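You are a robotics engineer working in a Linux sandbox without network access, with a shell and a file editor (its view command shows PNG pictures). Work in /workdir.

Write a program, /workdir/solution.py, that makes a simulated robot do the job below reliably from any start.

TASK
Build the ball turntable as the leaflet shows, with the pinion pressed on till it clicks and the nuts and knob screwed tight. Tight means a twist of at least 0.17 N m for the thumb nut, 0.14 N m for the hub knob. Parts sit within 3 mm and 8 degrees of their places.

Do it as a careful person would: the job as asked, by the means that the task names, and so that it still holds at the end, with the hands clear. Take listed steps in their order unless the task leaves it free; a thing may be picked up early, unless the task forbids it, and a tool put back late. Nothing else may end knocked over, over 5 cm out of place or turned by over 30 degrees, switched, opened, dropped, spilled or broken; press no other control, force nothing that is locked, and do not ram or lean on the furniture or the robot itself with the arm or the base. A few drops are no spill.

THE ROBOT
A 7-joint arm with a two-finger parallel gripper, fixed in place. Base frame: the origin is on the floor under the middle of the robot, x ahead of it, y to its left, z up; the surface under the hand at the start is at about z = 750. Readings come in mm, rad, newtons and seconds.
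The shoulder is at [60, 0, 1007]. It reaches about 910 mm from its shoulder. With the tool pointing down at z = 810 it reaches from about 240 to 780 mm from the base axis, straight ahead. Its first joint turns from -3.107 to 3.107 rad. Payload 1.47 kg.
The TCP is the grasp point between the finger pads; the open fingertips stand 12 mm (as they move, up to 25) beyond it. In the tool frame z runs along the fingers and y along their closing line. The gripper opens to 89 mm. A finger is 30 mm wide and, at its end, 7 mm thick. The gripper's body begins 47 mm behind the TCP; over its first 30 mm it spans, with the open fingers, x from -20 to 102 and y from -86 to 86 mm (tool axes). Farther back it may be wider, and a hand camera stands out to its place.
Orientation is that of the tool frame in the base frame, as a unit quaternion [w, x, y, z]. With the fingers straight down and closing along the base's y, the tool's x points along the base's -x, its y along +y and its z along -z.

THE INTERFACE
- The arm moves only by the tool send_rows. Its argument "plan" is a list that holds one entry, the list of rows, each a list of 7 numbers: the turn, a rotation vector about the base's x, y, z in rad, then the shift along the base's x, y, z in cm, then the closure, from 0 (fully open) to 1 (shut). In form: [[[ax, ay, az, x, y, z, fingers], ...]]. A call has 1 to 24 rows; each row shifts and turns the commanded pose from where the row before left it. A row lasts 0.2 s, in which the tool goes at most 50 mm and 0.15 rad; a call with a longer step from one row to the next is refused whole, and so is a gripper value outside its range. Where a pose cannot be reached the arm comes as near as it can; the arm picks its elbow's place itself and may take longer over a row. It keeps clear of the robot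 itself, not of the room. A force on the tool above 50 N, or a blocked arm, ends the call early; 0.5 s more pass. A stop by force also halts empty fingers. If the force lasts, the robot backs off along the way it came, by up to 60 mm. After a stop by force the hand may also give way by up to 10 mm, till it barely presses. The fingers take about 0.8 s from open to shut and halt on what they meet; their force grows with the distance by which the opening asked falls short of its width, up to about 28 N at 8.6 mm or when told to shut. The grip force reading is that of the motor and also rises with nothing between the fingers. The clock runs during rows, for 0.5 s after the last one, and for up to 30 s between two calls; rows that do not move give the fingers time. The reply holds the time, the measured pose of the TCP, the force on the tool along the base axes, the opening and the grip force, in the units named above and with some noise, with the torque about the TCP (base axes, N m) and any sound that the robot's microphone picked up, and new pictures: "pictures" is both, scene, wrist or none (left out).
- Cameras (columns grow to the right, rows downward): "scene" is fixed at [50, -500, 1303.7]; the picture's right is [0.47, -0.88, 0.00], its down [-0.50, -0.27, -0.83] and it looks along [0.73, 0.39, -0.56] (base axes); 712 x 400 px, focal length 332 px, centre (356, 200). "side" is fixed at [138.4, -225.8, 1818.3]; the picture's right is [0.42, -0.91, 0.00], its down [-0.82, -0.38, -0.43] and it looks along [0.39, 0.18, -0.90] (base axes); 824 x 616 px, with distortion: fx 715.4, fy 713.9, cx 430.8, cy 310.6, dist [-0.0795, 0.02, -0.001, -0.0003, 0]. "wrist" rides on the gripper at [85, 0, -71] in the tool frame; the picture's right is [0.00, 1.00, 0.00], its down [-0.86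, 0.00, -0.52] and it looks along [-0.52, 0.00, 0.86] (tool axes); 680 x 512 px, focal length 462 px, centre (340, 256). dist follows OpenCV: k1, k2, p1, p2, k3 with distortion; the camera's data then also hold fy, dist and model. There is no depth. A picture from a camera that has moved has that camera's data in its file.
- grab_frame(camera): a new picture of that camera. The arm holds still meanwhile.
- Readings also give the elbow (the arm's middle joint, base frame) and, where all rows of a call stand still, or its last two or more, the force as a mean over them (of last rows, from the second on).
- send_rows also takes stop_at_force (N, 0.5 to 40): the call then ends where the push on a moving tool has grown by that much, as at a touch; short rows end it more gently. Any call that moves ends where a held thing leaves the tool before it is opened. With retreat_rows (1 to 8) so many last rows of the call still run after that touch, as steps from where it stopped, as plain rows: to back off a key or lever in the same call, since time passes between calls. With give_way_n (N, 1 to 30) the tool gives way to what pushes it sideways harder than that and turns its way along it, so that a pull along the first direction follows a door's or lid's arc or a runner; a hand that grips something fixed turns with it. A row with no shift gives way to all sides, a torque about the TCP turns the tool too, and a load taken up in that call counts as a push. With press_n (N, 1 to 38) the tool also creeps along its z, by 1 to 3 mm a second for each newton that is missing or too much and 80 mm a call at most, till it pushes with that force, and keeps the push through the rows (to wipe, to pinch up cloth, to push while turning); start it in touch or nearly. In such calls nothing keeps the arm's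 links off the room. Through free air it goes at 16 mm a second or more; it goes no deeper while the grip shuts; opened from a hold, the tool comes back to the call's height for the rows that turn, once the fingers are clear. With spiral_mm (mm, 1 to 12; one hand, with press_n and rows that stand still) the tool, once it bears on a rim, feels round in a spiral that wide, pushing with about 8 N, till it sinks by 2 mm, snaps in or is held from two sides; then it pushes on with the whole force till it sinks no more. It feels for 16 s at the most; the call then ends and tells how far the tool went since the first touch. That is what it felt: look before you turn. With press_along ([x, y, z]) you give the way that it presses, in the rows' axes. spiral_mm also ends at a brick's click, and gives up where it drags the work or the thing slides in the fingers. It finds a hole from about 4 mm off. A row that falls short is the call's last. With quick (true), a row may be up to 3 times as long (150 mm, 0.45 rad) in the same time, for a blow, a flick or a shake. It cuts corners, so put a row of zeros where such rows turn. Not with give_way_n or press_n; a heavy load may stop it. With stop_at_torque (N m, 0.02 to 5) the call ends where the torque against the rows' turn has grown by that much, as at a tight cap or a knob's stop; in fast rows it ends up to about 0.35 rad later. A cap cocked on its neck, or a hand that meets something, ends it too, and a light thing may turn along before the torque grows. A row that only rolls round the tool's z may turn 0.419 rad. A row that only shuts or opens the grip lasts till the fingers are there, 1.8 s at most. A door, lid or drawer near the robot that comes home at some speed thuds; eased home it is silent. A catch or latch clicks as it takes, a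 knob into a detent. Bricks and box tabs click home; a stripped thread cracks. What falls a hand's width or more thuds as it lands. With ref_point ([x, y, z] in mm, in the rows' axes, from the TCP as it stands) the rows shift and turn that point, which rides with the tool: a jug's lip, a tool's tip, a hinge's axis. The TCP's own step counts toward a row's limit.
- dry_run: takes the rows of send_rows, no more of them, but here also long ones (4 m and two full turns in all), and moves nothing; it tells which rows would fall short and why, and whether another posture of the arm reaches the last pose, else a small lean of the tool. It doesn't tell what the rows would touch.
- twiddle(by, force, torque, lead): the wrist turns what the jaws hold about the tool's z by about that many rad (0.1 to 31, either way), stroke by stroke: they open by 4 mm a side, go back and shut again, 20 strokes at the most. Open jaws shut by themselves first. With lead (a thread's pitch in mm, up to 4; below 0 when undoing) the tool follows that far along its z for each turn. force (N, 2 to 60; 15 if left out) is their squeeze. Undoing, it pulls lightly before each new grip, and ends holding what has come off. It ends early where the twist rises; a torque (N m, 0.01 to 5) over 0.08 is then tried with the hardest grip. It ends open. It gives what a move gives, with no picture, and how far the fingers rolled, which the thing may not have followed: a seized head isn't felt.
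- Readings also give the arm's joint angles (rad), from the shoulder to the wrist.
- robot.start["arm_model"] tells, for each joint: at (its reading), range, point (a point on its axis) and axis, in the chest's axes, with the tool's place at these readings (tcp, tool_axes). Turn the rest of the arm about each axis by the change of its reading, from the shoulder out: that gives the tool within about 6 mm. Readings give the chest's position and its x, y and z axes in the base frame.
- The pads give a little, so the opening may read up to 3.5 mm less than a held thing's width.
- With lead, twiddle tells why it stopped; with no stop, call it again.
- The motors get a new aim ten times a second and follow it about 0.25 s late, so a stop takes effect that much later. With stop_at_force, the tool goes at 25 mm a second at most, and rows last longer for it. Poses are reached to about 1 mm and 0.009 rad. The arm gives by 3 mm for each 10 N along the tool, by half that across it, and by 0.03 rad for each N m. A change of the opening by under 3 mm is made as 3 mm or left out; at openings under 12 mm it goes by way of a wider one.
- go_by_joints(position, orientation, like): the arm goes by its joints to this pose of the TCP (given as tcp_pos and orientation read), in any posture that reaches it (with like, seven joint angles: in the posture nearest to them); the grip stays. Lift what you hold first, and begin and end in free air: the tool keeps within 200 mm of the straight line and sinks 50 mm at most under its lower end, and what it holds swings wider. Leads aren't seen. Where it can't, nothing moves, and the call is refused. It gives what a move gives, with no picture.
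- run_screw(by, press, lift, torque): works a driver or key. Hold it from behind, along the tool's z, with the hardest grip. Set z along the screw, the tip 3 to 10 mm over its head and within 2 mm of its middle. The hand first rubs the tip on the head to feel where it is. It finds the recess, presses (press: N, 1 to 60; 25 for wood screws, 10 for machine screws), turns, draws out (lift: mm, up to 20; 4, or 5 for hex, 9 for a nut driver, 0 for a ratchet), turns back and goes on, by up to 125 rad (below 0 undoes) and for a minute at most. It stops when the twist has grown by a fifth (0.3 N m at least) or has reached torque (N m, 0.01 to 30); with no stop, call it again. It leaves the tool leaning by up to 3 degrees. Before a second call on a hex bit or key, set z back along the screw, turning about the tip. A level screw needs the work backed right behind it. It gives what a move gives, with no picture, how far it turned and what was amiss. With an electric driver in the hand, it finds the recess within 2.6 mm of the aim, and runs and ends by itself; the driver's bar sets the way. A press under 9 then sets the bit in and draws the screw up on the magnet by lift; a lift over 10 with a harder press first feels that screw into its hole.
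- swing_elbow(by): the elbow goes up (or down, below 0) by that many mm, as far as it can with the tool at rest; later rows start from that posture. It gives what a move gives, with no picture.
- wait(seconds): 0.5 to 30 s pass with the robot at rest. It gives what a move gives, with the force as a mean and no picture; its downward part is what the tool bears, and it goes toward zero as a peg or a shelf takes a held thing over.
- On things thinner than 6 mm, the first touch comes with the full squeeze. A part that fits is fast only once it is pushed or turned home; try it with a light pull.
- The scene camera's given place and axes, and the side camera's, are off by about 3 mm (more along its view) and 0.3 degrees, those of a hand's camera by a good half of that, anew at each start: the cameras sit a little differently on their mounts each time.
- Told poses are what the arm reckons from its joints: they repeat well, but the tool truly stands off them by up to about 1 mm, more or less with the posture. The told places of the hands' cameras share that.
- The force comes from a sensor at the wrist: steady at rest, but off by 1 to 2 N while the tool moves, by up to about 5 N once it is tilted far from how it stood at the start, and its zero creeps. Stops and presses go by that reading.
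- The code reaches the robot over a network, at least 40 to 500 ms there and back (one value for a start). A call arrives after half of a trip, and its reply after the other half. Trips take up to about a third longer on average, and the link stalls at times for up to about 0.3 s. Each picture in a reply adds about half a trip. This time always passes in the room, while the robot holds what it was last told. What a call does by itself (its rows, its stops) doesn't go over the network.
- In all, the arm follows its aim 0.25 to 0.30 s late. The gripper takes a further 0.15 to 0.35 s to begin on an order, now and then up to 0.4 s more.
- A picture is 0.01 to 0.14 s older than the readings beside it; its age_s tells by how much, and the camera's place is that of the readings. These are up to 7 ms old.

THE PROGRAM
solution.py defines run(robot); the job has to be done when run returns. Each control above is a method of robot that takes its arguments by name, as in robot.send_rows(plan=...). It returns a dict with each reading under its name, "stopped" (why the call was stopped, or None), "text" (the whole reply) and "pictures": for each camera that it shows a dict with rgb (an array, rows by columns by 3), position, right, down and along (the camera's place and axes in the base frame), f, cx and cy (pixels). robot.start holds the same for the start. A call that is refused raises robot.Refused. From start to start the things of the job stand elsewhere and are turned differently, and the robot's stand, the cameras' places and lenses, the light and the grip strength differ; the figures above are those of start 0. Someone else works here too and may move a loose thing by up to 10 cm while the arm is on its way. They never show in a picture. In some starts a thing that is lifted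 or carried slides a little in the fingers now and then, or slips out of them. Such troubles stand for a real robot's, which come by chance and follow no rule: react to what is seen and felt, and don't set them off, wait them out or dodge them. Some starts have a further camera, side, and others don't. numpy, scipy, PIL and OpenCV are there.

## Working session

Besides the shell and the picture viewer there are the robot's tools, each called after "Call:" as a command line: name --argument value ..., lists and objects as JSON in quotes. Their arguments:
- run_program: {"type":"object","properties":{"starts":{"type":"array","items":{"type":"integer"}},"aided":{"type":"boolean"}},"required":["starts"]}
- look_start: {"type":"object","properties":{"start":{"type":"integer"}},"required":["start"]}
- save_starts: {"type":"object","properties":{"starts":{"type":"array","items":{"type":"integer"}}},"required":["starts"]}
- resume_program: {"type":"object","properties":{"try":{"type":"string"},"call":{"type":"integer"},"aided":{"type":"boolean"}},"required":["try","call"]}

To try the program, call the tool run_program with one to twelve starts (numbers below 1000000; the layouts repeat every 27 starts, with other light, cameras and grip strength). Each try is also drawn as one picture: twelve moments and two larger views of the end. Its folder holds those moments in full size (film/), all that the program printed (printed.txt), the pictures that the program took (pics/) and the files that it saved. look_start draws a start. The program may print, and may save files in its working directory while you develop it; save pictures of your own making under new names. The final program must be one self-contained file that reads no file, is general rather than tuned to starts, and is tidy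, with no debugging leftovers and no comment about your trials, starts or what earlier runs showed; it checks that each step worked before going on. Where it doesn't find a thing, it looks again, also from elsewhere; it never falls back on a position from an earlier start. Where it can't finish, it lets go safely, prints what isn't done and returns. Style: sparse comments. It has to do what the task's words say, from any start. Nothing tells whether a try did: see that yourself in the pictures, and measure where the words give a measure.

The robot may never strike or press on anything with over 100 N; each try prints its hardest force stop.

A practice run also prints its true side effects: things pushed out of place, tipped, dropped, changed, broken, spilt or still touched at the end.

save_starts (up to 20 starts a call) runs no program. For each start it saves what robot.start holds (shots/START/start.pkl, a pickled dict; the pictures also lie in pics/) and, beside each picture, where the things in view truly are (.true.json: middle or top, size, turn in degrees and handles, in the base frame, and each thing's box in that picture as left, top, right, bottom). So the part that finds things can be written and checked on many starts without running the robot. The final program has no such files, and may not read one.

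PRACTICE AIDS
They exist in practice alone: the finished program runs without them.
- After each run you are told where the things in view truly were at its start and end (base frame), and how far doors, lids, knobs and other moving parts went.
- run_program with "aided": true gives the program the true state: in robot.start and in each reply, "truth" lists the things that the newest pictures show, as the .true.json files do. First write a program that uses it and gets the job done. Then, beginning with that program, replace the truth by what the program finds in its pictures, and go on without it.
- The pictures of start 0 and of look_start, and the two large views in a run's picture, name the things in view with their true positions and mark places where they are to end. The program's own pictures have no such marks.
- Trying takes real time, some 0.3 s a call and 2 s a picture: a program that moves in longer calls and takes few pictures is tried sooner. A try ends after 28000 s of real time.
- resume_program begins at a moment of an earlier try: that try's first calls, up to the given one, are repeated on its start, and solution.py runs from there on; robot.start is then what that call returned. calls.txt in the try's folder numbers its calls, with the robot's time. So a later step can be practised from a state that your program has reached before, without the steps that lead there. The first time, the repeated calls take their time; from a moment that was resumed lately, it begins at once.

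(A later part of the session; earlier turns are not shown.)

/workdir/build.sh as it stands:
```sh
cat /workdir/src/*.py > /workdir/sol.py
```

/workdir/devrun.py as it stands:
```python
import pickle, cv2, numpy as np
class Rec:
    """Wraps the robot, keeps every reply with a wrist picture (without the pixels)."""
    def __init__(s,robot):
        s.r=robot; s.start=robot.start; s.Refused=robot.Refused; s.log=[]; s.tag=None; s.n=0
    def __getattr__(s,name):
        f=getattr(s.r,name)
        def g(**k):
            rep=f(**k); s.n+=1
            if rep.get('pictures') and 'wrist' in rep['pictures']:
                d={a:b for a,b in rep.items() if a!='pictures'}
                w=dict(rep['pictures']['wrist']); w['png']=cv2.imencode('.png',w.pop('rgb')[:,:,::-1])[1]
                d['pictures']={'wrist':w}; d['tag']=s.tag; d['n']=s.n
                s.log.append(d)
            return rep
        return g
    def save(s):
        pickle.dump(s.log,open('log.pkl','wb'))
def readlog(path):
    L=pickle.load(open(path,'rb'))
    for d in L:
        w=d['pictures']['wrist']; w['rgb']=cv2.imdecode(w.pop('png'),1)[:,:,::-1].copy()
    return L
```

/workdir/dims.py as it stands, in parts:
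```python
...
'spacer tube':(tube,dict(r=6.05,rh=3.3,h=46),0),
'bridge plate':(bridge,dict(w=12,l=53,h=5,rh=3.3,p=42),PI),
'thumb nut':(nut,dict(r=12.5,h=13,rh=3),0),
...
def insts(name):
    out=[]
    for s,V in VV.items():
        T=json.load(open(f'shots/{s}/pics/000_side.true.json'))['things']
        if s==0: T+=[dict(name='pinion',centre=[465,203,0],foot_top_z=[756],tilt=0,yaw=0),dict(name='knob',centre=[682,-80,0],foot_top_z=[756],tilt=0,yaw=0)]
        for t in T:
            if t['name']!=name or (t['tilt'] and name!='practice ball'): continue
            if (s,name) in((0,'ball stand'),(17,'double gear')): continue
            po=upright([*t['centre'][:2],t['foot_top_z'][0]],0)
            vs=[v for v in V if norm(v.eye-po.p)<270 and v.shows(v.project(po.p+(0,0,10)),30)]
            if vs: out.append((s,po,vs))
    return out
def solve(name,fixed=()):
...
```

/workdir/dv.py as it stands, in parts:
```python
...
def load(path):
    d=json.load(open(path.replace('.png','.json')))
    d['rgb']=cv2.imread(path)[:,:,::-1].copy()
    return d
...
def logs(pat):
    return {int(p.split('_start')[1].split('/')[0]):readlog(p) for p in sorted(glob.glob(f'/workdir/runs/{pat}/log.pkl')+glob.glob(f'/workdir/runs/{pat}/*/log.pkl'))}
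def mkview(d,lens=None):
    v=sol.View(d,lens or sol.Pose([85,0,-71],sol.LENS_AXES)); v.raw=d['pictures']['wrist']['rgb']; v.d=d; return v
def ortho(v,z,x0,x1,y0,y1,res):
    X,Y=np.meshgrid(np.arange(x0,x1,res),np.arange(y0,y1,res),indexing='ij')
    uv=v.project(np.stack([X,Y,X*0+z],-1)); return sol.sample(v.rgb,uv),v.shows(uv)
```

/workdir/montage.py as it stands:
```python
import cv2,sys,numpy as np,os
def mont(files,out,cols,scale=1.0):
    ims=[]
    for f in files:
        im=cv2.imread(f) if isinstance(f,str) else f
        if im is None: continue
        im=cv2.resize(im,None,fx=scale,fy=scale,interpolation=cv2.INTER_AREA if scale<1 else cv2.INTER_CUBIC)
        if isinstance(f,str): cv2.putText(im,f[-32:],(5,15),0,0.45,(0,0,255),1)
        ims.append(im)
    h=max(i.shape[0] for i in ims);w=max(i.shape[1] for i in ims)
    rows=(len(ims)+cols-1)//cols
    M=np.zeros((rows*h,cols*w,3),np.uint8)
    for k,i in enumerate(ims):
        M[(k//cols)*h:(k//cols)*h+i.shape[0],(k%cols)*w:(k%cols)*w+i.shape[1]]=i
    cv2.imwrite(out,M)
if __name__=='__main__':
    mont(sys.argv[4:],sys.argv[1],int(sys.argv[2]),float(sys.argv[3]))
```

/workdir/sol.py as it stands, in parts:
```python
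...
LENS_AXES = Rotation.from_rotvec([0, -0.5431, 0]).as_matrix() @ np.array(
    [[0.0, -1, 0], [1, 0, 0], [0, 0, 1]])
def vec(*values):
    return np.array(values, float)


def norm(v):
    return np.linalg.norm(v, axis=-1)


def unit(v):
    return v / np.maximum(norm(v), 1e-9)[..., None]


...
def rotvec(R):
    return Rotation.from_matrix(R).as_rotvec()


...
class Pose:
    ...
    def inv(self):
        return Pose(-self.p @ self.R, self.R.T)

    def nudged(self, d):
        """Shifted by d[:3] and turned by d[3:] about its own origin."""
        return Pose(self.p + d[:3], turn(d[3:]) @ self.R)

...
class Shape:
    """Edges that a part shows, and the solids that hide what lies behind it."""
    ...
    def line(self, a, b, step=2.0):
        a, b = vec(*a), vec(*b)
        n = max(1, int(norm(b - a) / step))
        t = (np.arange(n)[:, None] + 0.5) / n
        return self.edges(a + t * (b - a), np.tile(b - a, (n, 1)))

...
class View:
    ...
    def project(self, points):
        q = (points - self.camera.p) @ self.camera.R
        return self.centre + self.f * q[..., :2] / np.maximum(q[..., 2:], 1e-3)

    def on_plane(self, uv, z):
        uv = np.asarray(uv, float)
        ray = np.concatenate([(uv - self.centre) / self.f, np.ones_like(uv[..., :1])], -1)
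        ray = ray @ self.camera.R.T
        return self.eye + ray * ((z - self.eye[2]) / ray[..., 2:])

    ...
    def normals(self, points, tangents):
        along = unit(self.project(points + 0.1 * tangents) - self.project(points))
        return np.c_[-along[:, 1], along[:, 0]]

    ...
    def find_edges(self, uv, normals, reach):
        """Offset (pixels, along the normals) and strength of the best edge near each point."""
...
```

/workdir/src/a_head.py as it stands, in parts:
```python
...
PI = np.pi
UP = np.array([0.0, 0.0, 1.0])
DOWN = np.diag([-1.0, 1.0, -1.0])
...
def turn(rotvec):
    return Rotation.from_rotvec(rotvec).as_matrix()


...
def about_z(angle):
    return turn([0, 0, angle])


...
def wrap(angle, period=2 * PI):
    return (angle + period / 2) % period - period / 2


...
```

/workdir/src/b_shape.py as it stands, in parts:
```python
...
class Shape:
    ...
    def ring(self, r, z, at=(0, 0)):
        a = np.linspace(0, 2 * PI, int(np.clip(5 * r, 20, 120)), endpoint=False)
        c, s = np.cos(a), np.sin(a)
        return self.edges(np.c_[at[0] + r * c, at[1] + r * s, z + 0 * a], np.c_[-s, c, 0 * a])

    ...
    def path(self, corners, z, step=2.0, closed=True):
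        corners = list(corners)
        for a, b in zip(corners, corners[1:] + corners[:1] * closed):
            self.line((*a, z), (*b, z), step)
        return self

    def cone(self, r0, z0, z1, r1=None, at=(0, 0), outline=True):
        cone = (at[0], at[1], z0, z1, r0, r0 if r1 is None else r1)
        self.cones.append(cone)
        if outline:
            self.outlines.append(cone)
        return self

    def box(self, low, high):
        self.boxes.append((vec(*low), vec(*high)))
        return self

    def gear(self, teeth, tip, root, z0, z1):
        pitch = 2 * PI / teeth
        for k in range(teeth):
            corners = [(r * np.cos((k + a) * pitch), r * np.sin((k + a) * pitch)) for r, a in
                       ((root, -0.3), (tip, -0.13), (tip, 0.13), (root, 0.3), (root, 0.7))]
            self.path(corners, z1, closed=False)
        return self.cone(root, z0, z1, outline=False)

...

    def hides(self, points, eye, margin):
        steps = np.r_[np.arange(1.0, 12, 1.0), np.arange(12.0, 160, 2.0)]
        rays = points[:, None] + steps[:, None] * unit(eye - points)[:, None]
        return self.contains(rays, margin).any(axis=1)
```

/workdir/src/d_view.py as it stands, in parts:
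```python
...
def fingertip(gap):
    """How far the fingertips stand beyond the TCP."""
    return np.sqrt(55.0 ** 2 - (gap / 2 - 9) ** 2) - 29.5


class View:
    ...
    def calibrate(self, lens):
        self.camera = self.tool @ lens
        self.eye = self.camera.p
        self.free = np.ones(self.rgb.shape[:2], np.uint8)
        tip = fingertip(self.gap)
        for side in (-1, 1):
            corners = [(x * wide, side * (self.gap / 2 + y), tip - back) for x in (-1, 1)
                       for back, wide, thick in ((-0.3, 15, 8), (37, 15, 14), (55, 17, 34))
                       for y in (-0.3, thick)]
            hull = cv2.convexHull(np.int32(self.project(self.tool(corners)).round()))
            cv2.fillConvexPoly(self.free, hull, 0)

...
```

View /workdir/pics/m1.png

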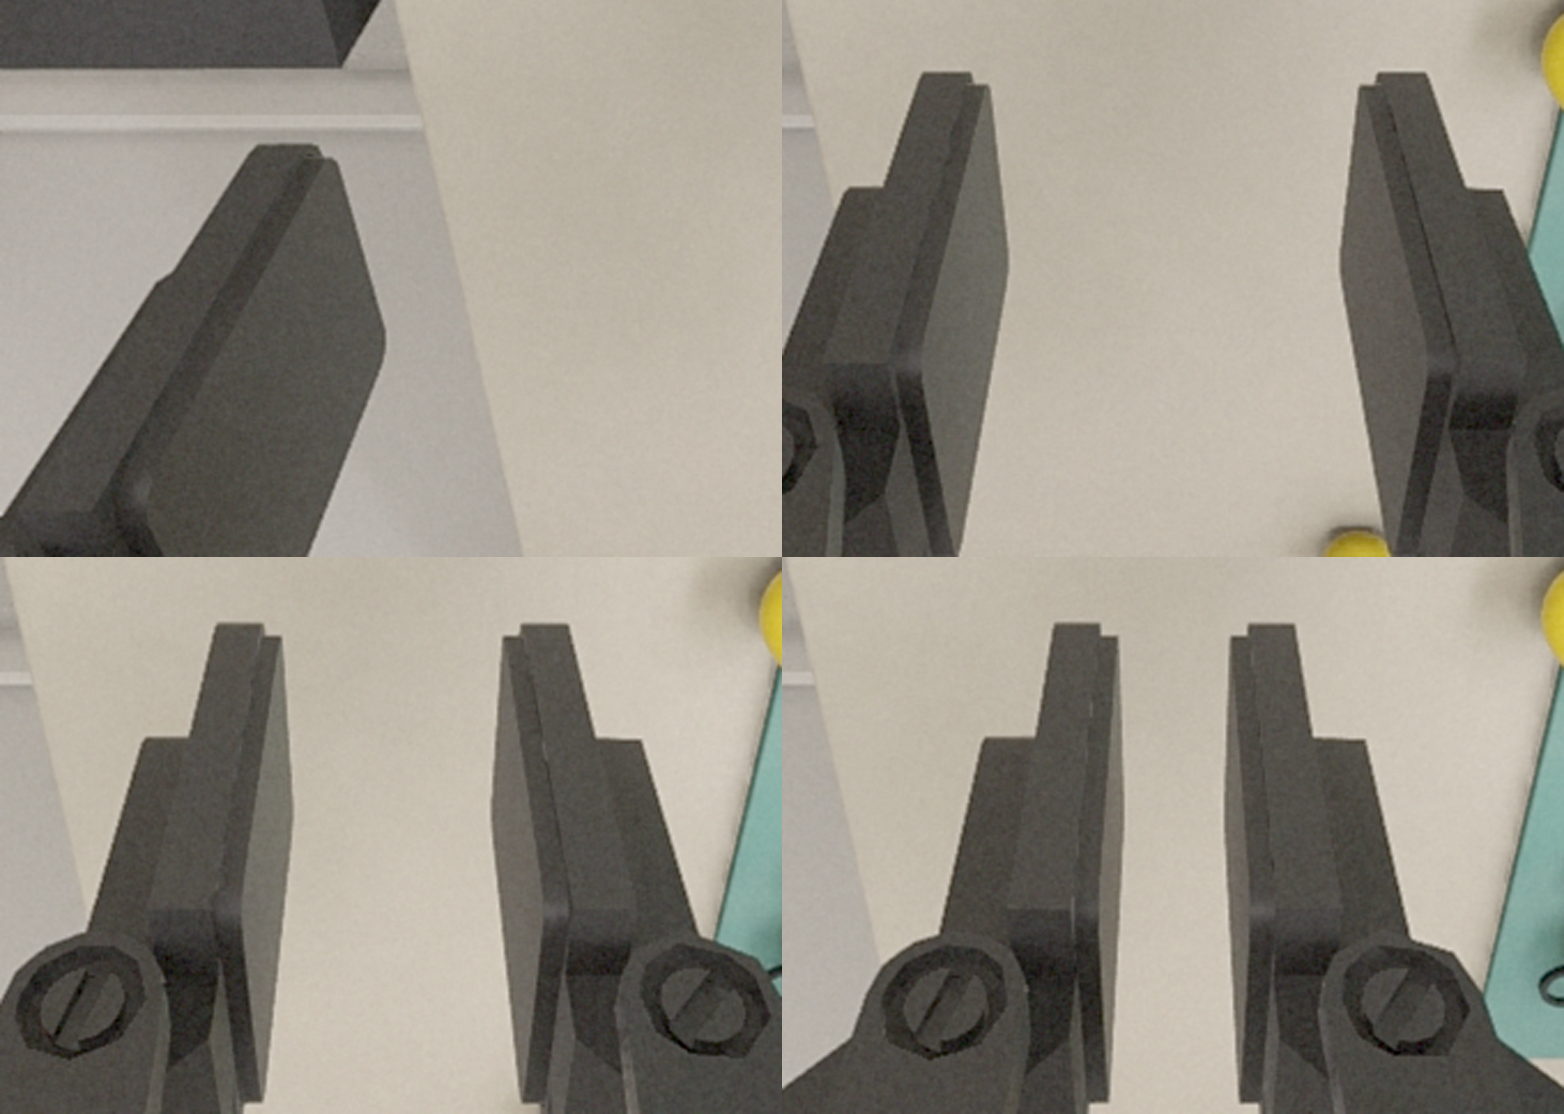

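```bash
cd /workdir && cat > fing_dev.py <<'E'
from dv import *
from sol import *
import pickle
from scipy.optimize import least_squares
np.set_printoptions(suppress=True,linewidth=200)
L=logs('007_start*'); lens=pickle.load(open('lens.pkl','rb'))
def fingers(D,gap):
    g=type('g',(),D); s=Shape(); tip=np.sqrt(55**2-(gap/2-g.c)**2)-29.5
    def ln(a,b,n): s.line(a,b,norm(vec(*a)-vec(*b))/(n+.5))
    for k in (-1,1):
        y=gap/2+g.dy
        ln((-11,k*y,tip+g.a),(11,k*y,tip+g.a),14)
        ln((-g.wp,k*y,tip-5),(-g.wp,k*y,tip-24),14)
        ln((g.wf,k*(y+g.t),tip-4),(g.wf,k*(y+g.t),tip-16),14)
        ln((g.wf-1,k*(y+3),tip+g.b),(g.wf-1,k*(y+6),tip+g.b),6)
    return s
if __name__=='__main__':
    D=dict(a=-1,b=0,wp=15,wf=16,t=7,c=9,dy=0)
    V=[(s,mkview(d,lens[s])) for s in L for d in L[s] if d['tag']=='finger']
    keys=list(D); x=np.array([D[k] for k in keys],float)
    for reach in (5,4,3,2,2):
        meas=[]
        for s,v in V:
            sh=fingers(dict(zip(keys,x)),v.gap); P=v.tool(sh.points); uv=v.project(P); n=v.normals(P,sh.tangents@v.tool.R.T)
            off,gr=v.find_edges(uv,n,reach); ok=np.all((uv>5)&(uv<v.size-5),1)
            meas.append((uv+off[:,None]*n,n,np.clip((gr-5)/30,0,1)*ok))
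        def res(x): return np.concatenate([w*((v.project(v.tool(fingers(dict(zip(keys,x)),v.gap).points))-t)*n).sum(1) for (s,v),(t,n,w) in zip(V,meas)])
        r=least_squares(res,x,loss='soft_l1',f_scale=1,max_nfev=6); x=r.x; print(dict(zip(keys,x.round(2).tolist())),np.median(abs(r.fun)).round(2))
    D=dict(zip(keys,x))
    # per-start lens from open fingers
    for s in L:
        out=[]
        for grp in ([d for d in L[s] if d['tag']=='survey'],[d for d in L[s] if d['tag']=='finger']):
            vs=[mkview(d) for d in grp]
            E=Pose()
            for reach in (16,10,6,3,2,2):
                H=np.diag(2/np.square([1.5,1.5,1.5,.002,.002,.002])); c=vec(85,0,-71)
                cur=E.inv()@Pose(c,LENS_AXES); g=-H@np.r_[cur.p-c,rotvec(cur.R@LENS_AXES.T)]
                for v in vs:
                    sh=fingers(D,v.gap)
                    def pr(l): v.camera=v.tool@l; return v.project(v.tool(sh.points))
                    uv=pr(cur); n=v.normals(v.tool(sh.points),sh.tangents@v.tool.R.T); off,gr=v.find_edges(uv,n,reach)
                    J=np.array([((pr(cur.nudged(d))-uv)*n).sum(1) for d in 1e-3*np.eye(6)]).T/1e-3
                    w=np.clip((gr-5)/30,0,1)/(1+(off/max(.5,reach/3))**2)*np.all((uv>5)&(uv<v.size-5),1)/len(vs)
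                    H=H+J.T@(J*w[:,None]); g=g+J.T@(w*off)
                cur=cur.nudged(np.linalg.solve(H,g)); E=Pose(c,LENS_AXES)@cur.inv()
            q=vec(0,0,25); out.append(((cur@lens[s].inv())(q)-q).round(2)); out.append((1e3*rotvec(cur.R@lens[s].R.T)).round(1))
        print(s,*out)
E
python fing_dev.py
```

```text
{'a': -2.11, 'b': -1.58, 'wp': 14.72, 'wf': 15.81, 't': 6.89, 'c': 9.27, 'dy': 0.08} 0.29
{'a': -1.9, 'b': -1.78, 'wp': 14.75, 'wf': 15.82, 't': 6.88, 'c': 8.93, 'dy': 0.1} 0.33
{'a': -1.89, 'b': -1.82, 'wp': 14.76, 'wf': 15.82, 't': 6.88, 'c': 8.89, 'dy': 0.1} 0.31
{'a': -1.96, 'b': -1.85, 'wp': 14.74, 'wf': 15.83, 't': 6.88, 'c': 8.99, 'dy': 0.09} 0.3
{'a': -1.96, 'b': -1.85, 'wp': 14.74, 'wf': 15.83, 't': 6.88, 'c': 9.01, 'dy': 0.09} 0.3
0 [0.11 0.22 2.23] [ 1.5 -0.7 -3.8] [0.1  0.22 2.17] [ 1.3 -0.7 -3.6]
12 [-0.08 -0.11 -1.52] [-0.4 -0.1 -0.4] [-0.14 -0.13 -1.51] [-0.8 -0.2 -0.3]
17 [-0.08  0.05 -0.57] [ 0.5 -0.9  0.1] [-0.16  0.05 -0.51] [ 0.4 -1.   0.2]
2 [ 0.33 -0.04  0.33] [-0.3  1.7  2.5] [ 0.37 -0.05  0.19] [-0.4  1.9  2.4]
20 [-0.09 -0.01  0.08] [-0.8  0.8  2.4] [-0.06 -0.01  0.05] [-0.9  0.8  2.7]
21 [ 0.09 -0.12  0.93] [1.9 1.3 0.3] [ 0.04 -0.12  0.92] [2.  1.3 0.2]
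24 [0.1  0.1  1.65] [-0.6  0.8 -2.4] [0.01 0.11 1.75] [-0.8  0.7 -2.3]
26 [-0.02 -0.03  0.3 ] [ 0.7 -1.8  1.1] [-0.02 -0.04  0.29] [ 1.1 -1.8  0.9]
3 [ 0.01  0.03 -0.29] [ 0.6 -0.7  2.1] [-0.04  0.03 -0.23] [ 1.2 -0.7  1.7]
5 [-0.08  0.05 -0.21] [ 0.8 -3.4  0.8] [ 0.02  0.04 -0.31] [ 0.9 -3.3  0.7]
8 [ 0.16  0.08 -0.29] [-1.9 -0.4  1.7] [ 0.03  0.07 -0.11] [-3.2 -0.5  2.2]
9 [-0.07 -0.04  0.22] [-0.4  1.2 -0.1] [-0.01 -0.04  0.04] [-0.5  1.2 -0. ]
```

```bash
cd /workdir && cat > /tmp/l.py <<'E'
import sys; sys.path.insert(0,'/workdir')
from dv import *
ims=[]
for s in (0,3,8,9,21,24):
    im=cv2.imread(f'shots/{s}/pics/000_side.png')
    if im is None: im=cv2.imread(f'shots/{s}/pics/000_scene.png')
    cv2.putText(im,str(s),(10,30),0,1,(0,0,255),2); ims.append(im)
mont(ims,'pics/m1.png',3,0.75)
import json
for s in range(27):
    T=json.load(open(f'shots/{s}/pics/000_side.true.json'))['things'] if glob.glob(f'shots/{s}/pics/000_side.true.json') else json.load(open(f'shots/{s}/pics/000_scene.true.json'))['things']
    b=[t for t in T if t['name']=='bridge plate'][0]['centre']
    print(s,(int(b[0]+42),int(b[1]-169)),[(t['name'].split()[-1],int(np.hypot(t['centre'][0]-60,t['centre'][1]))) for t in T if np.hypot(t['centre'][0]-60,t['centre'][1])>690])
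E
python /tmp/l.py
```

```text
0 (580, -14) [('stand', 716)]
1 (580, -114) [('stand', 796), ('stand', 712)]
2 (580, -14) [('stand', 775)]
3 (580, 186) [('gear', 749), ('gear', 696), ('stand', 690)]
4 (630, 86) [('gear', 698), ('tube', 774), ('tube', 753), ('stand', 723)]
5 (580, -14) [('stand', 716)]
6 (580, -64) [('stand', 741)]
7 (580, -14) [('stand', 718)]
8 (580, 186) [('gear', 708), ('gear', 696), ('tube', 760)]
9 (580, -114) [('stand', 791), ('stand', 712)]
10 (580, -14) [('stand', 740)]
11 (580, 86) [('tube', 731), ('tube', 708), ('stand', 691)]
12 (580, 86) [('tube', 731), ('tube', 708), ('stand', 710)]
13 (580, -64) [('stand', 767)]
14 (580, 86) [('tube', 731), ('tube', 708), ('stand', 691)]
15 (580, -14) [('stand', 726)]
16 (580, -14) [('stand', 716)]
17 (630, 86) [('gear', 700), ('gear', 697), ('tube', 776), ('stand', 737)]
18 (580, -14) [('stand', 725)]
19 (580, 86) [('gear', 691), ('tube', 731), ('tube', 708), ('stand', 711)]
20 (630, -64) [('tube', 713), ('tube', 699), ('stand', 804), ('stand', 725)]
21 (630, 86) [('gear', 698), ('tube', 774), ('stand', 762)]
22 (580, -14) [('stand', 745)]
23 (580, 86) [('tube', 720), ('tube', 708), ('stand', 704)]
24 (580, -114) [('stand', 786), ('ball', 719)]
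25 (580, -64) [('stand', 742)]
26 (580, 86) [('tube', 731), ('tube', 708), ('stand', 703)]
```

View /workdir/pics/m1.png

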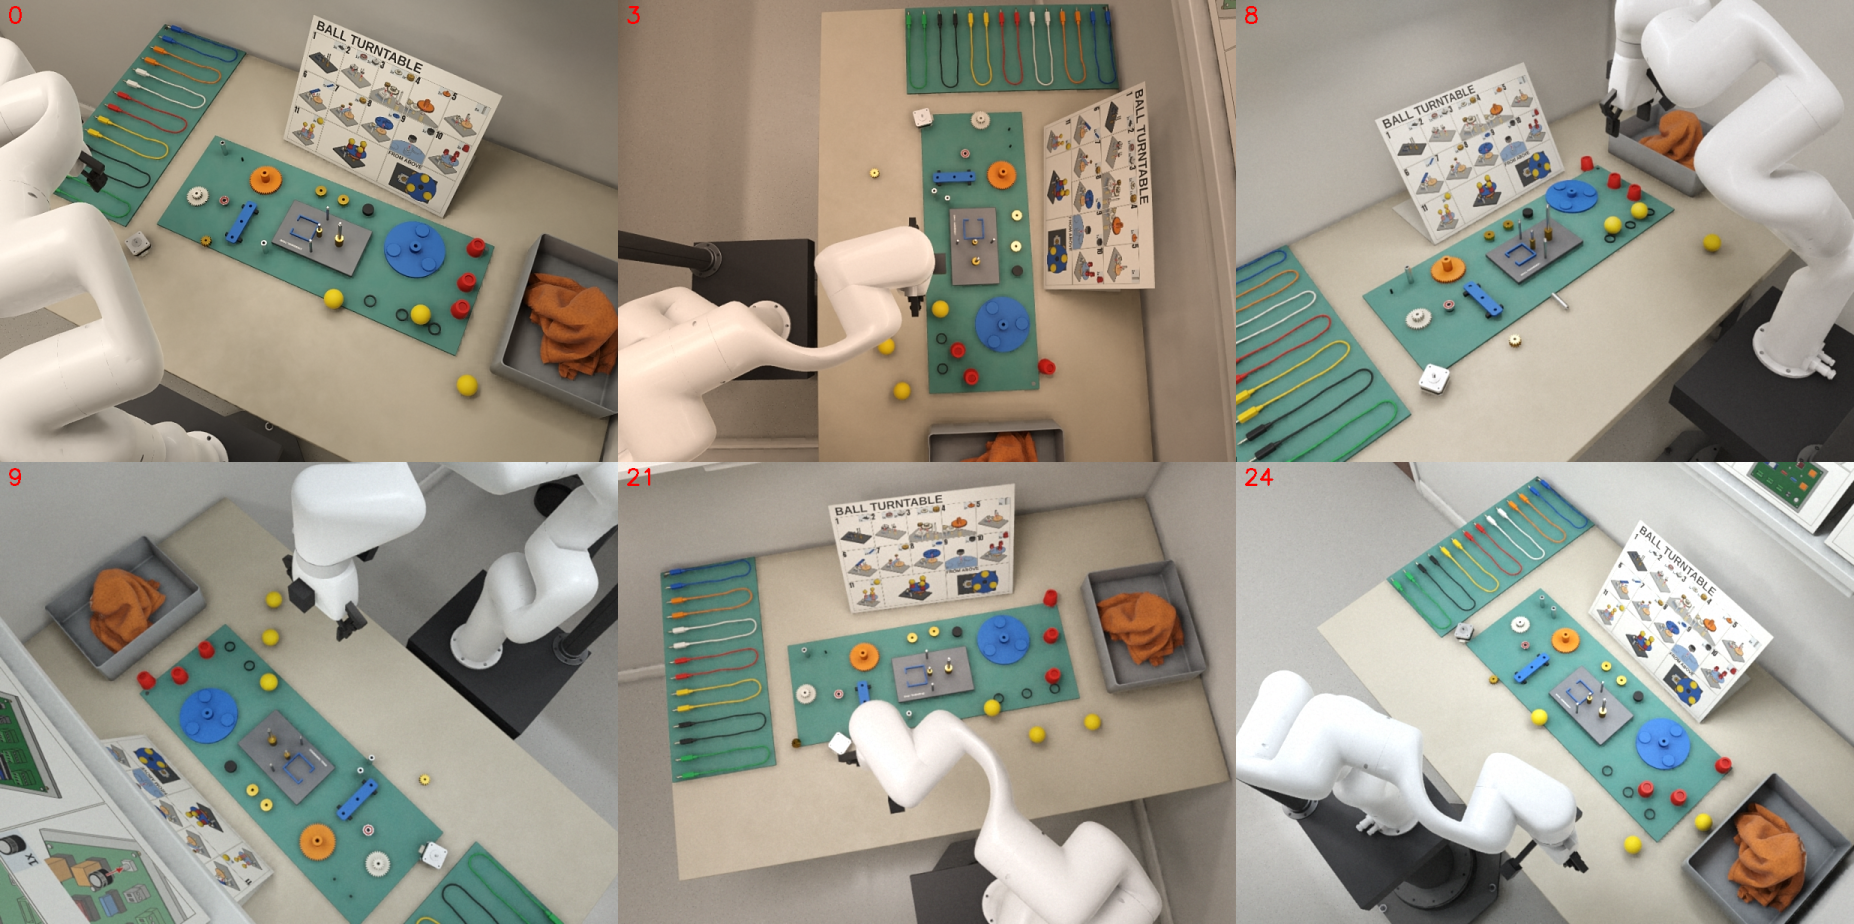

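```bash
cd /workdir && cat > /tmp/l.py <<'E'
import sys; sys.path.insert(0,'/workdir')
from dv import *
from sol import *
import pickle
np.set_printoptions(suppress=True,linewidth=200)
L=logs('007_start*'); lens=pickle.load(open('lens.pkl','rb'))
sift=cv2.SIFT_create(contrastThreshold=0.01); ims=[]
for s in L:
    V=[mkview(d,lens[s]) for d in L[s][:5]]
    b=[t for t in L[s][0]['truth'] if t['name']=='bridge plate'] or [t for d in L[s] for t in d['truth'] if t['name']=='bridge plate']
    o=vec(b[0]['centre'][0]+42,b[0]['centre'][1]-169,750)
    P=[]
    F=[sift.detectAndCompute(cv2.resize(cv2.cvtColor(v.raw,cv2.COLOR_RGB2GRAY),None,fx=2,fy=2),None) for v in V]
    for i in range(4):
        for m,n in cv2.BFMatcher().knnMatch(F[i][1],F[i+1][1],k=2):
            if m.distance>.75*n.distance: continue
            ua,ub=np.array(F[i][0][m.queryIdx].pt)/2-.25,np.array(F[i+1][0][m.trainIdx].pt)/2-.25
            A=np.zeros((3,3));c=np.zeros(3)
            for v,u in((V[i],ua),(V[i+1],ub)):
                r=unit(v.on_plane(u,750)-v.eye); M=np.eye(3)-np.outer(r,r);A+=M;c+=M@v.eye
            p=np.linalg.solve(A,c)
            if norm(V[i].project(p)-ua)<1.2 and 740<p[2]<1000: P.append(p-o)
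    P=np.array(P); Q=P[(P[:,0]>150)&(P[:,2]>10)&(abs(P[:,1])<300)]
    if len(Q)>5:
        co=np.linalg.lstsq(np.c_[np.ones(len(Q)),Q[:,1],Q[:,2]],Q[:,0],rcond=None)[0]
    else: co=None
    print(s,len(Q),None if co is None else co.round(2),Q[:,1].min().round() if len(Q) else 0,Q[:,1].max().round() if len(Q) else 0)
    if s in (0,24,9,20):
        im,ok=ortho(V[4],750,o[0]-300,o[0]+250,o[1]-600,o[1]-250,1); im=im[:,:,::-1].astype(np.uint8).copy()
        im[::50,::4]=255; im[::4,::50]=255; ims.append(im); print(V[4].eye-o)
mont(ims,'pics/m1.png',4)
E
python /tmp/l.py
```

```text
0 70 [171.09   0.11   0.62] -190.0 157.0
[ -60.90268559 -188.28755097  431.57398728]
12 64 [187.96  -0.     0.6 ] -173.0 144.0
17 40 [194.39  -0.04   0.23] -188.0 161.0
2 65 [197.33   0.01   0.21] -203.0 169.0
20 14 [216.21   0.02  -0.66] -248.0 130.0
[-112.71171791 -137.57999635  430.14241987]
21 36 [189.84   0.04   0.53] -207.0 162.0
24 68 [172.53   0.02   0.55] -191.0 188.0
[-59.81522969 -87.04592364 431.13816113]
26 83 [157.87   0.01   0.59] -161.0 242.0
3 92 [172.52   0.06   0.57] -111.0 257.0
5 46 [182.5   -0.07   0.54] -96.0 232.0
8 94 [170.13  -0.03   0.61] -225.0 138.0
9 53 [182.27  -0.03   0.59] -224.0 113.0
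[-61.13546495 -86.15327701 429.14661676]
```

View /workdir/pics/m1.png

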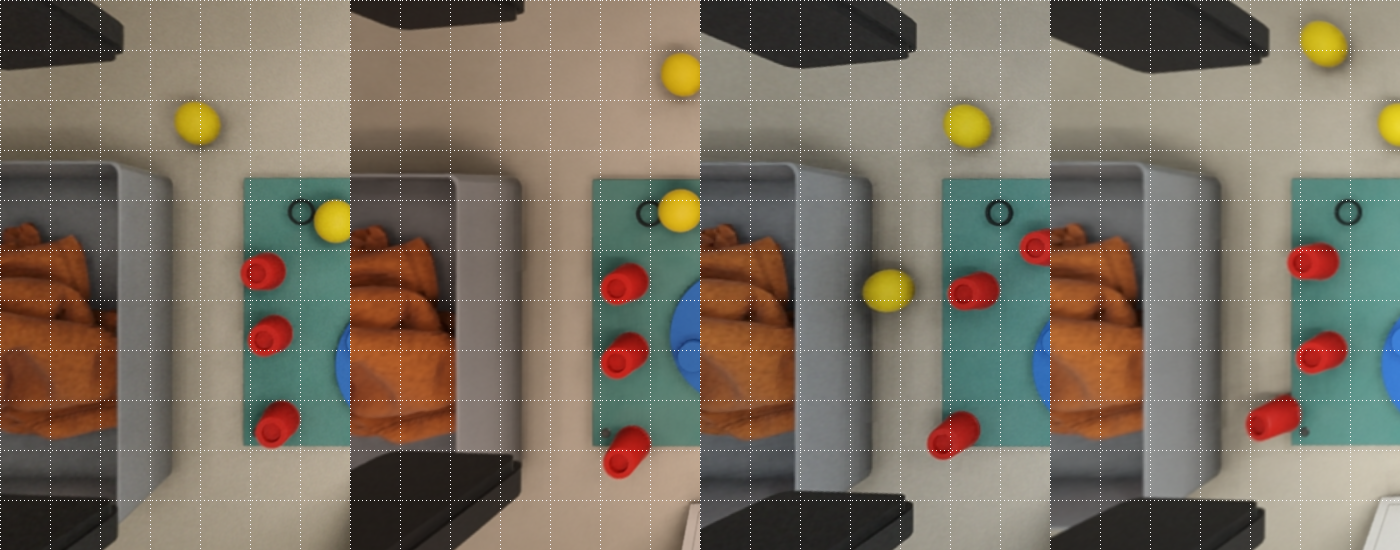

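```bash
cd /workdir && python - <<'E'
import re
s=open('src/b_shape.py').read()
s=s.replace('''    def hides(self''','''    def surface(self, step=3.0):
        """Points spread over the solids' sides and tops."""
        def ticks(a, b):
            return np.linspace(a, b, 2 + int(abs(b - a) / step))

        out = []
        for x, y, z0, z1, r0, r1 in self.cones:
            levels = [(r0 + (r1 - r0) * (z - z0) / (z1 - z0), z) for z in ticks(z0, z1)]
            for r, z in levels + [(r, z1) for r in ticks(0, r1)[:-1]]:
                a = ticks(0, 2 * PI * r) / max(r, 1e-6)
                out.append(np.c_[x + r * np.cos(a), y + r * np.sin(a), z + 0 * a])
        for low, high in self.boxes:
            P = np.stack(np.meshgrid(*map(ticks, low, high)), -1).reshape(-1, 3)
            out.append(P[np.any(P == high, axis=1) | np.any(P[:, :2] == low[:2], axis=1)])
        return np.vstack(out)

    def hides(self''')
open('src/b_shape.py','w').write(s)
E
cat > src/c_parts.py <<'E'


# ---------------------------------------------------------------- the kit
# Each part has its origin in the middle of its underside, z up.

TABLE, MAT, PLATE = 750.0, 756.0, 768.0
AXLE, STUDS, CRADLE = (0.0, -46.45), ((-42.0, 0.0), (42.0, 0.0)), (0.0, 34.5)
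BOSSES = [(46.3 * np.cos(a), 46.3 * np.sin(a)) for a in np.arange(3) * 2 * PI / 3]


def base_shape():
    """The origin is on the plate's top, under the idler pin."""
    shape = Shape().path([(-56.6, -100), (56.6, -100), (56.6, 87.2), (-56.6, 87.2)], 0, 4)
    for half in (24.45, 21.7):
        near, far = CRADLE[1] - half, CRADLE[1] + half
        shape.path([(10.8, far), (half, far), (half, near), (-half, near), (-half, far),
                    (-10.8, far)], 7.4, closed=False)
    for side, at in zip((-1, 1), STUDS):
        shape.box((side * 23.1 - 1.3, 10.1, 0), (side * 23.1 + 1.3, 58.9, 7.4))
        shape.cone(2.8, 0, 55, at=at)
    shape.ring(5.8, 27.3).cone(5.8, 0, 27.3).cone(2.86, 27.3, 51)
    shape.ring(8.8, 28, AXLE).cone(8.8, 0, 28, at=AXLE).cone(3.82, 28, 97, at=AXLE)
    return shape.box((-56.6, -100, -12), (56.6, 87.2, 0))


def motor_shape():
    a, b = 20.95, 17.4
    shape = Shape().path([(a, -b), (a, b), (b, a), (-b, a), (-a, b), (-a, -b), (-b, -a), (b, -a)],
                         22.9)
    for x in (-15.5, 15.5):
        shape.ring(1.32, 22.9, (x, 15.5)).ring(1.32, 22.9, (x, -15.5))
    shape.ring(10.95, 24.8).cone(10.95, 22.9, 24.8, outline=False)
    shape.cone(2.5, 24.8, 37, outline=False).box((-8, a, 3), (8, 27.6, 10.6))
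    return shape.box((-a, -b, 0), (a, b, 22.9)).box((-b, -a, 0), (b, a, 22.9))


def bridge_shape():
    shape = Shape().box((-52.9, -11.9, 0), (52.9, 11.9, 5)).ring(3.41, 5)
    for side, at in zip((-1, 1), STUDS):
        shape.line((-47, side * 11.92, 5), (47, side * 11.92, 5))
        shape.line((side * 52.9, -6, 5), (side * 52.9, 6, 5)).ring(3.41, 5, at)
    return shape


def platter_shape():
    shape = Shape().ring(66, 5.7).cone(66, 0, 5.7, outline=False)
    for at in BOSSES:
        shape.ring(15.57, 8.75, at).cone(15.57, 5.7, 8.75, at=at, outline=False)
    return shape.ring(11.85, 20).ring(4.16, 20).cone(11.85, 5.7, 20)


def ball_shape():
    shape = Shape()
    shape.ball = 20.0
    profile = [(20 * np.sin(a), 20 - 20 * np.cos(a)) for a in np.linspace(0, PI, 7)]
    for (r0, z0), (r1, z1) in zip(profile, profile[1:]):
        shape.cone(r0, z0, z1, r1)
    return shape


class Kind:
    """A sort of part. The pads may bear on it between the two heights of grip."""

    def __init__(self, name, shape, width, grip, repeats=0, sides=0, offsets=(0,)):
        self.name, self.shape, self.width, self.grip = name, shape, width, grip
        self.repeats, self.sides, self.offsets = repeats, sides, offsets
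        self.cloud = shape.surface()
        self.height = self.cloud[:, 2].max()
        self.radius = norm(self.cloud[:, :2]).max()


BASE = Kind("base", base_shape(), 113, None, 1)
BEARING = Kind("bearing", Shape().ring(10.9, 7).ring(9.35, 7).ring(5.87, 7).ring(4.14, 7)
               .cone(10.9, 0, 7), 21.8, (-1, 7))
MOTOR = Kind("motor", motor_shape(), 41.9, (10, 22.9), 4, 4)
DOUBLE_GEAR = Kind("double gear", Shape().gear(32, 25.4, 22.4, 0, 6).gear(14, 11.9, 9, 6, 18)
                   .ring(3.13, 18), 23, (7.5, 18), 32)
PINION = Kind("pinion", Shape().gear(14, 11.85, 8.97, 0, 14).ring(2.55, 14), 23, (4, 14), 14)
BIG_GEAR = Kind("big gear", Shape().gear(48, 37.4, 34.5, 0, 8).ring(9.9, 37).ring(4.14, 37)
                .cone(9.9, 8, 37), 19.8, (19, 37), 48)
TUBE = Kind("spacer tube", Shape().ring(5.9, 46).ring(3.23, 46).cone(5.9, 0, 46), 11.8, (33, 46))
BRIDGE = Kind("bridge", bridge_shape(), 23.8, (-1, 5), 2, 2, (-26, 26))
NUT = Kind("thumb nut", Shape().ring(12.23, 13).ring(3.13, 13).cone(12.23, 4, 13), 24.5, (3, 13))
PLATTER = Kind("platter", platter_shape(), 23.7, (10, 20), 3)
KNOB = Kind("knob", Shape().ring(12.9, 16).cone(12.9, 4, 16), 25.8, (4, 16))
STAND = Kind("ball stand", Shape().ring(14.6, 30).ring(8.92, 30).ring(18.5, 0)
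             .cone(18.5, 0, 30, 14.6), 33, (14, 30))
BALL = Kind("ball", ball_shape(), 40, (11, 29))


class Thing:
    def __init__(self, kind, pose):
        self.kind, self.pose = kind, pose
        self.placed = False

    @property
    def middle(self):
        return self.pose(UP * self.kind.height / 2)
E
python - <<'E'
s=open('/workdir/src/d_view.py').read()
s=s.replace("- 9) ** 2) - 29.5","- 9) ** 2) - 31.35")
s=s.replace("((-0.3, 15, 8), (37, 15, 14), (55, 17, 34))","((-0.5, 16, 7.6), (37, 16, 14), (53, 17, 34))")
s+='''

def finger_edges(gap):
    shape, tip, y = Shape(), fingertip(gap), gap / 2 + 0.09
    for k in (-1, 1):
        shape.line((-11, k * y, tip - 0.11), (11, k * y, tip - 0.11), 1.5)
        shape.line((-14.74, k * y, tip - 3), (-14.74, k * y, tip - 22), 1.3)
        shape.line((15.83, k * (y + 6.88), tip - 2), (15.83, k * (y + 6.88), tip - 14), 0.9)
        shape.line((14.83, k * (y + 3), tip), (14.83, k * (y + 6), tip), 0.5)
    return shape


def lens_from_fingers(views):
    """The camera's true seat on the hand, from where the fingers show in its pictures."""
    lens, stiffness = LENS, 2 / np.square([1.5] * 3 + [0.002] * 3)
    for reach in (16, 10, 6, 3, 2, 2):
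        H = np.diag(stiffness)
        g = -stiffness * np.r_[lens.p - LENS.p, rotvec(lens.R @ LENS.R.T)]
        for view in views:
            shape = finger_edges(view.gap)
            points, shots = view.tool(shape.points), []
            for d in np.vstack([1e-3 * np.eye(6), np.zeros(6)]):
                view.camera = view.tool @ lens.nudged(d)
                shots.append(view.project(points))
            uv, normals = shots.pop(), view.normals(points, shape.tangents @ view.tool.R.T)
            offset, strength = view.find_edges(uv, normals, reach)
            J = ((np.array(shots) - uv) * normals).sum(axis=2).T / 1e-3
            weight = np.clip((strength - 5) / 30, 0, 1) / (1 + (offset / max(0.5, reach / 3)) ** 2)
            weight *= (uv[:, 1] < view.size[1] - 5) / len(views)
            H, g = H + J.T @ (J * weight[:, None]), g + J.T @ (weight * offset)
        lens = lens.nudged(np.linalg.solve(H, g))
    return lens
'''
open('/workdir/src/d_view.py','w').write(s)
s=open('/workdir/src/a_head.py').read()
s+='''

LENS = Pose((85, 0, -71), LENS_AXES)
'''
open('/workdir/src/a_head.py','w').write(s)
E
cat > src/f_arm.py <<'E'


# ------------------------------------------------------------------------ arm

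SHOULDER = vec(60, 0, 1007)
OPEN = 88.9


def hand(p, yaw, lean=(0, 0, 0)):
    """Tool pose: fingers down, turned by yaw, then leant by a rotation vector."""
    return Pose(p, turn(lean) @ about_z(yaw) @ DOWN)


def yaw_and_lean(pose):
    axis = np.cross(UP, -pose.R[:, 2])
    lean = unit(axis) * np.arctan2(norm(axis), -pose.R[2, 2])
    return Pose(R=turn(-lean) @ pose.R @ DOWN).yaw, lean


def azimuth(p):
    return np.arctan2(p[1], p[0] - SHOULDER[0])


def wrist_angle(pose):
    """About the reading of the last joint in the upright posture."""
    return wrap(azimuth(pose.p) - PI - yaw_and_lean(pose)[0])


def spare_reach(pose):
    """By how much the wrist could stand farther from the shoulder."""
    along = pose.R[:, 2]
    wrist = pose.p - 247 * along - SHOULDER
    return 630 - norm(wrist - 76 * unit(wrist - (wrist @ along) * along))


def within_reach(pose):
    while spare_reach(pose) < 0:
        pose = Pose(pose.p - 3 * unit((pose.p - SHOULDER) * (1, 1, 0)), pose.R)
    return pose


def raised(pose, by):
    return Pose(pose.p + by * UP, pose.R)


def backed(pose, by):
    return Pose(pose((0, 0, -by)), pose.R)


def camera_at(eye, target, yaw=-PI / 2):
    """The tool pose that has the camera at eye, looking at target."""
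    R = hand(eye, yaw).R
    now, wanted = R @ LENS.R[:, 2], unit(vec(*target) - eye)
    axis = np.cross(now, wanted)
    R = turn(unit(axis) * np.arctan2(norm(axis), now @ wanted)) @ R
    return Pose(eye - R @ LENS.p, R)


class Arm:
    """Keeps track of the commanded pose, so that goals can be given outright."""

    def __init__(self, robot):
        self.robot = robot
        self.closure = 1 - min(robot.start["finger_gap"] / OPEN, 1)
        self.take(robot.start, True)

    def take(self, reply, resync=False):
        self.reply = reply
        w, x, y, z = reply["orientation"]
        self.pose = Pose(reply["tcp_pos"], Rotation.from_quat([x, y, z, w]).as_matrix())
        self.gap = reply["finger_gap"]
        self.force = vec(*reply["ft_force"])
        self.stopped = reply["stopped"]
        if resync or self.stopped or norm(self.pose.p - self.aim.p) > 6:
            self.aim = self.pose
        return reply

    def send(self, rows, **options):
        while len(rows) > 24:
            self.send(rows[:24], **{k: v for k, v in options.items() if k != "pictures"})
            rows = rows[24:] if not self.stopped else []
        if not rows:
            return self.reply
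        plan = [[[float(v) for v in row] for row in rows]]
        return self.take(self.robot.send_rows(plan=plan, **options), "press_n" in options)

    def still(self, count=1):
        return [[0, 0, 0, 0, 0, 0, self.closure]] * count

    def rows_to(self, goal, step):
        """Rows from the aim to the goal, the way round that the wrist allows."""
        start = self.aim
        (yaw0, lean0), (yaw1, lean1) = yaw_and_lean(start), yaw_and_lean(goal)
        spin = wrap(yaw1 - yaw0)
        if abs(spin) > 0.3 or norm(goal.p - start.p) > 100:
            spin = azimuth(goal.p) - azimuth(start.p) - (wrist_angle(goal) - wrist_angle(start))
        count = int(np.ceil(max(norm(goal.p - start.p) / step,
                                (abs(spin) + norm(lean1 - lean0)) / 0.145, 1)))
        rows = []
        for t in np.arange(1, count + 1) / count:
            pose = hand(start.p + t * (goal.p - start.p), yaw0 + t * spin,
                        lean0 + t * (lean1 - lean0))
            rows.append([*rotvec(pose.R @ self.aim.R.T), *(pose.p - self.aim.p) / 10, self.closure])
            self.aim = pose
        return rows

    def move(self, *goals, step=48.0, rest=0, **options):
        rows = [row for goal in goals for row in self.rows_to(goal, step)]
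        return self.send(rows + self.still(rest), **options)

    def grip(self, gap, **options):
        self.closure = float(np.clip(1 - gap / OPEN, 0, 1))
        return self.send(self.still(2), **options)

    def by_joints(self, goal):
        x, y, z, w = Rotation.from_matrix(goal.R).as_quat()
        like = [azimuth(goal.p), 0.2, 0, 1.7, 0, 1.3, wrist_angle(goal)]
        self.aim = goal
        self.take(self.robot.go_by_joints(
            position=goal.p.tolist(), orientation=[float(v) for v in (w, x, y, z)],
            like=[float(v) for v in like]))
E
sh build.sh; python -c "
from sol import *
for k in (BASE,BEARING,MOTOR,DOUBLE_GEAR,PINION,BIG_GEAR,TUBE,BRIDGE,NUT,PLATTER,KNOB,STAND,BALL): print(k.name,len(k.cloud),len(k.shape.points),k.height,k.radius.round(1))"
```

```text
base 4809 378 97.0 114.9
bearing 137 149 7.0 10.9
motor 1437 210 37.0 28.7
double gear 524 204 18.0 22.4
pinion 144 76 14.0 9.0
big gear 996 261 37.0 34.5
spacer tube 248 49 46.0 5.9
bridge 509 166 5.0 54.2
thumb nut 195 81 13.0 12.2
platter 2763 430 20.0 66.0
knob 236 64 16.0 12.9
ball stand 505 209 30.0 18.5
ball 1112 0 40.0 20.0
```

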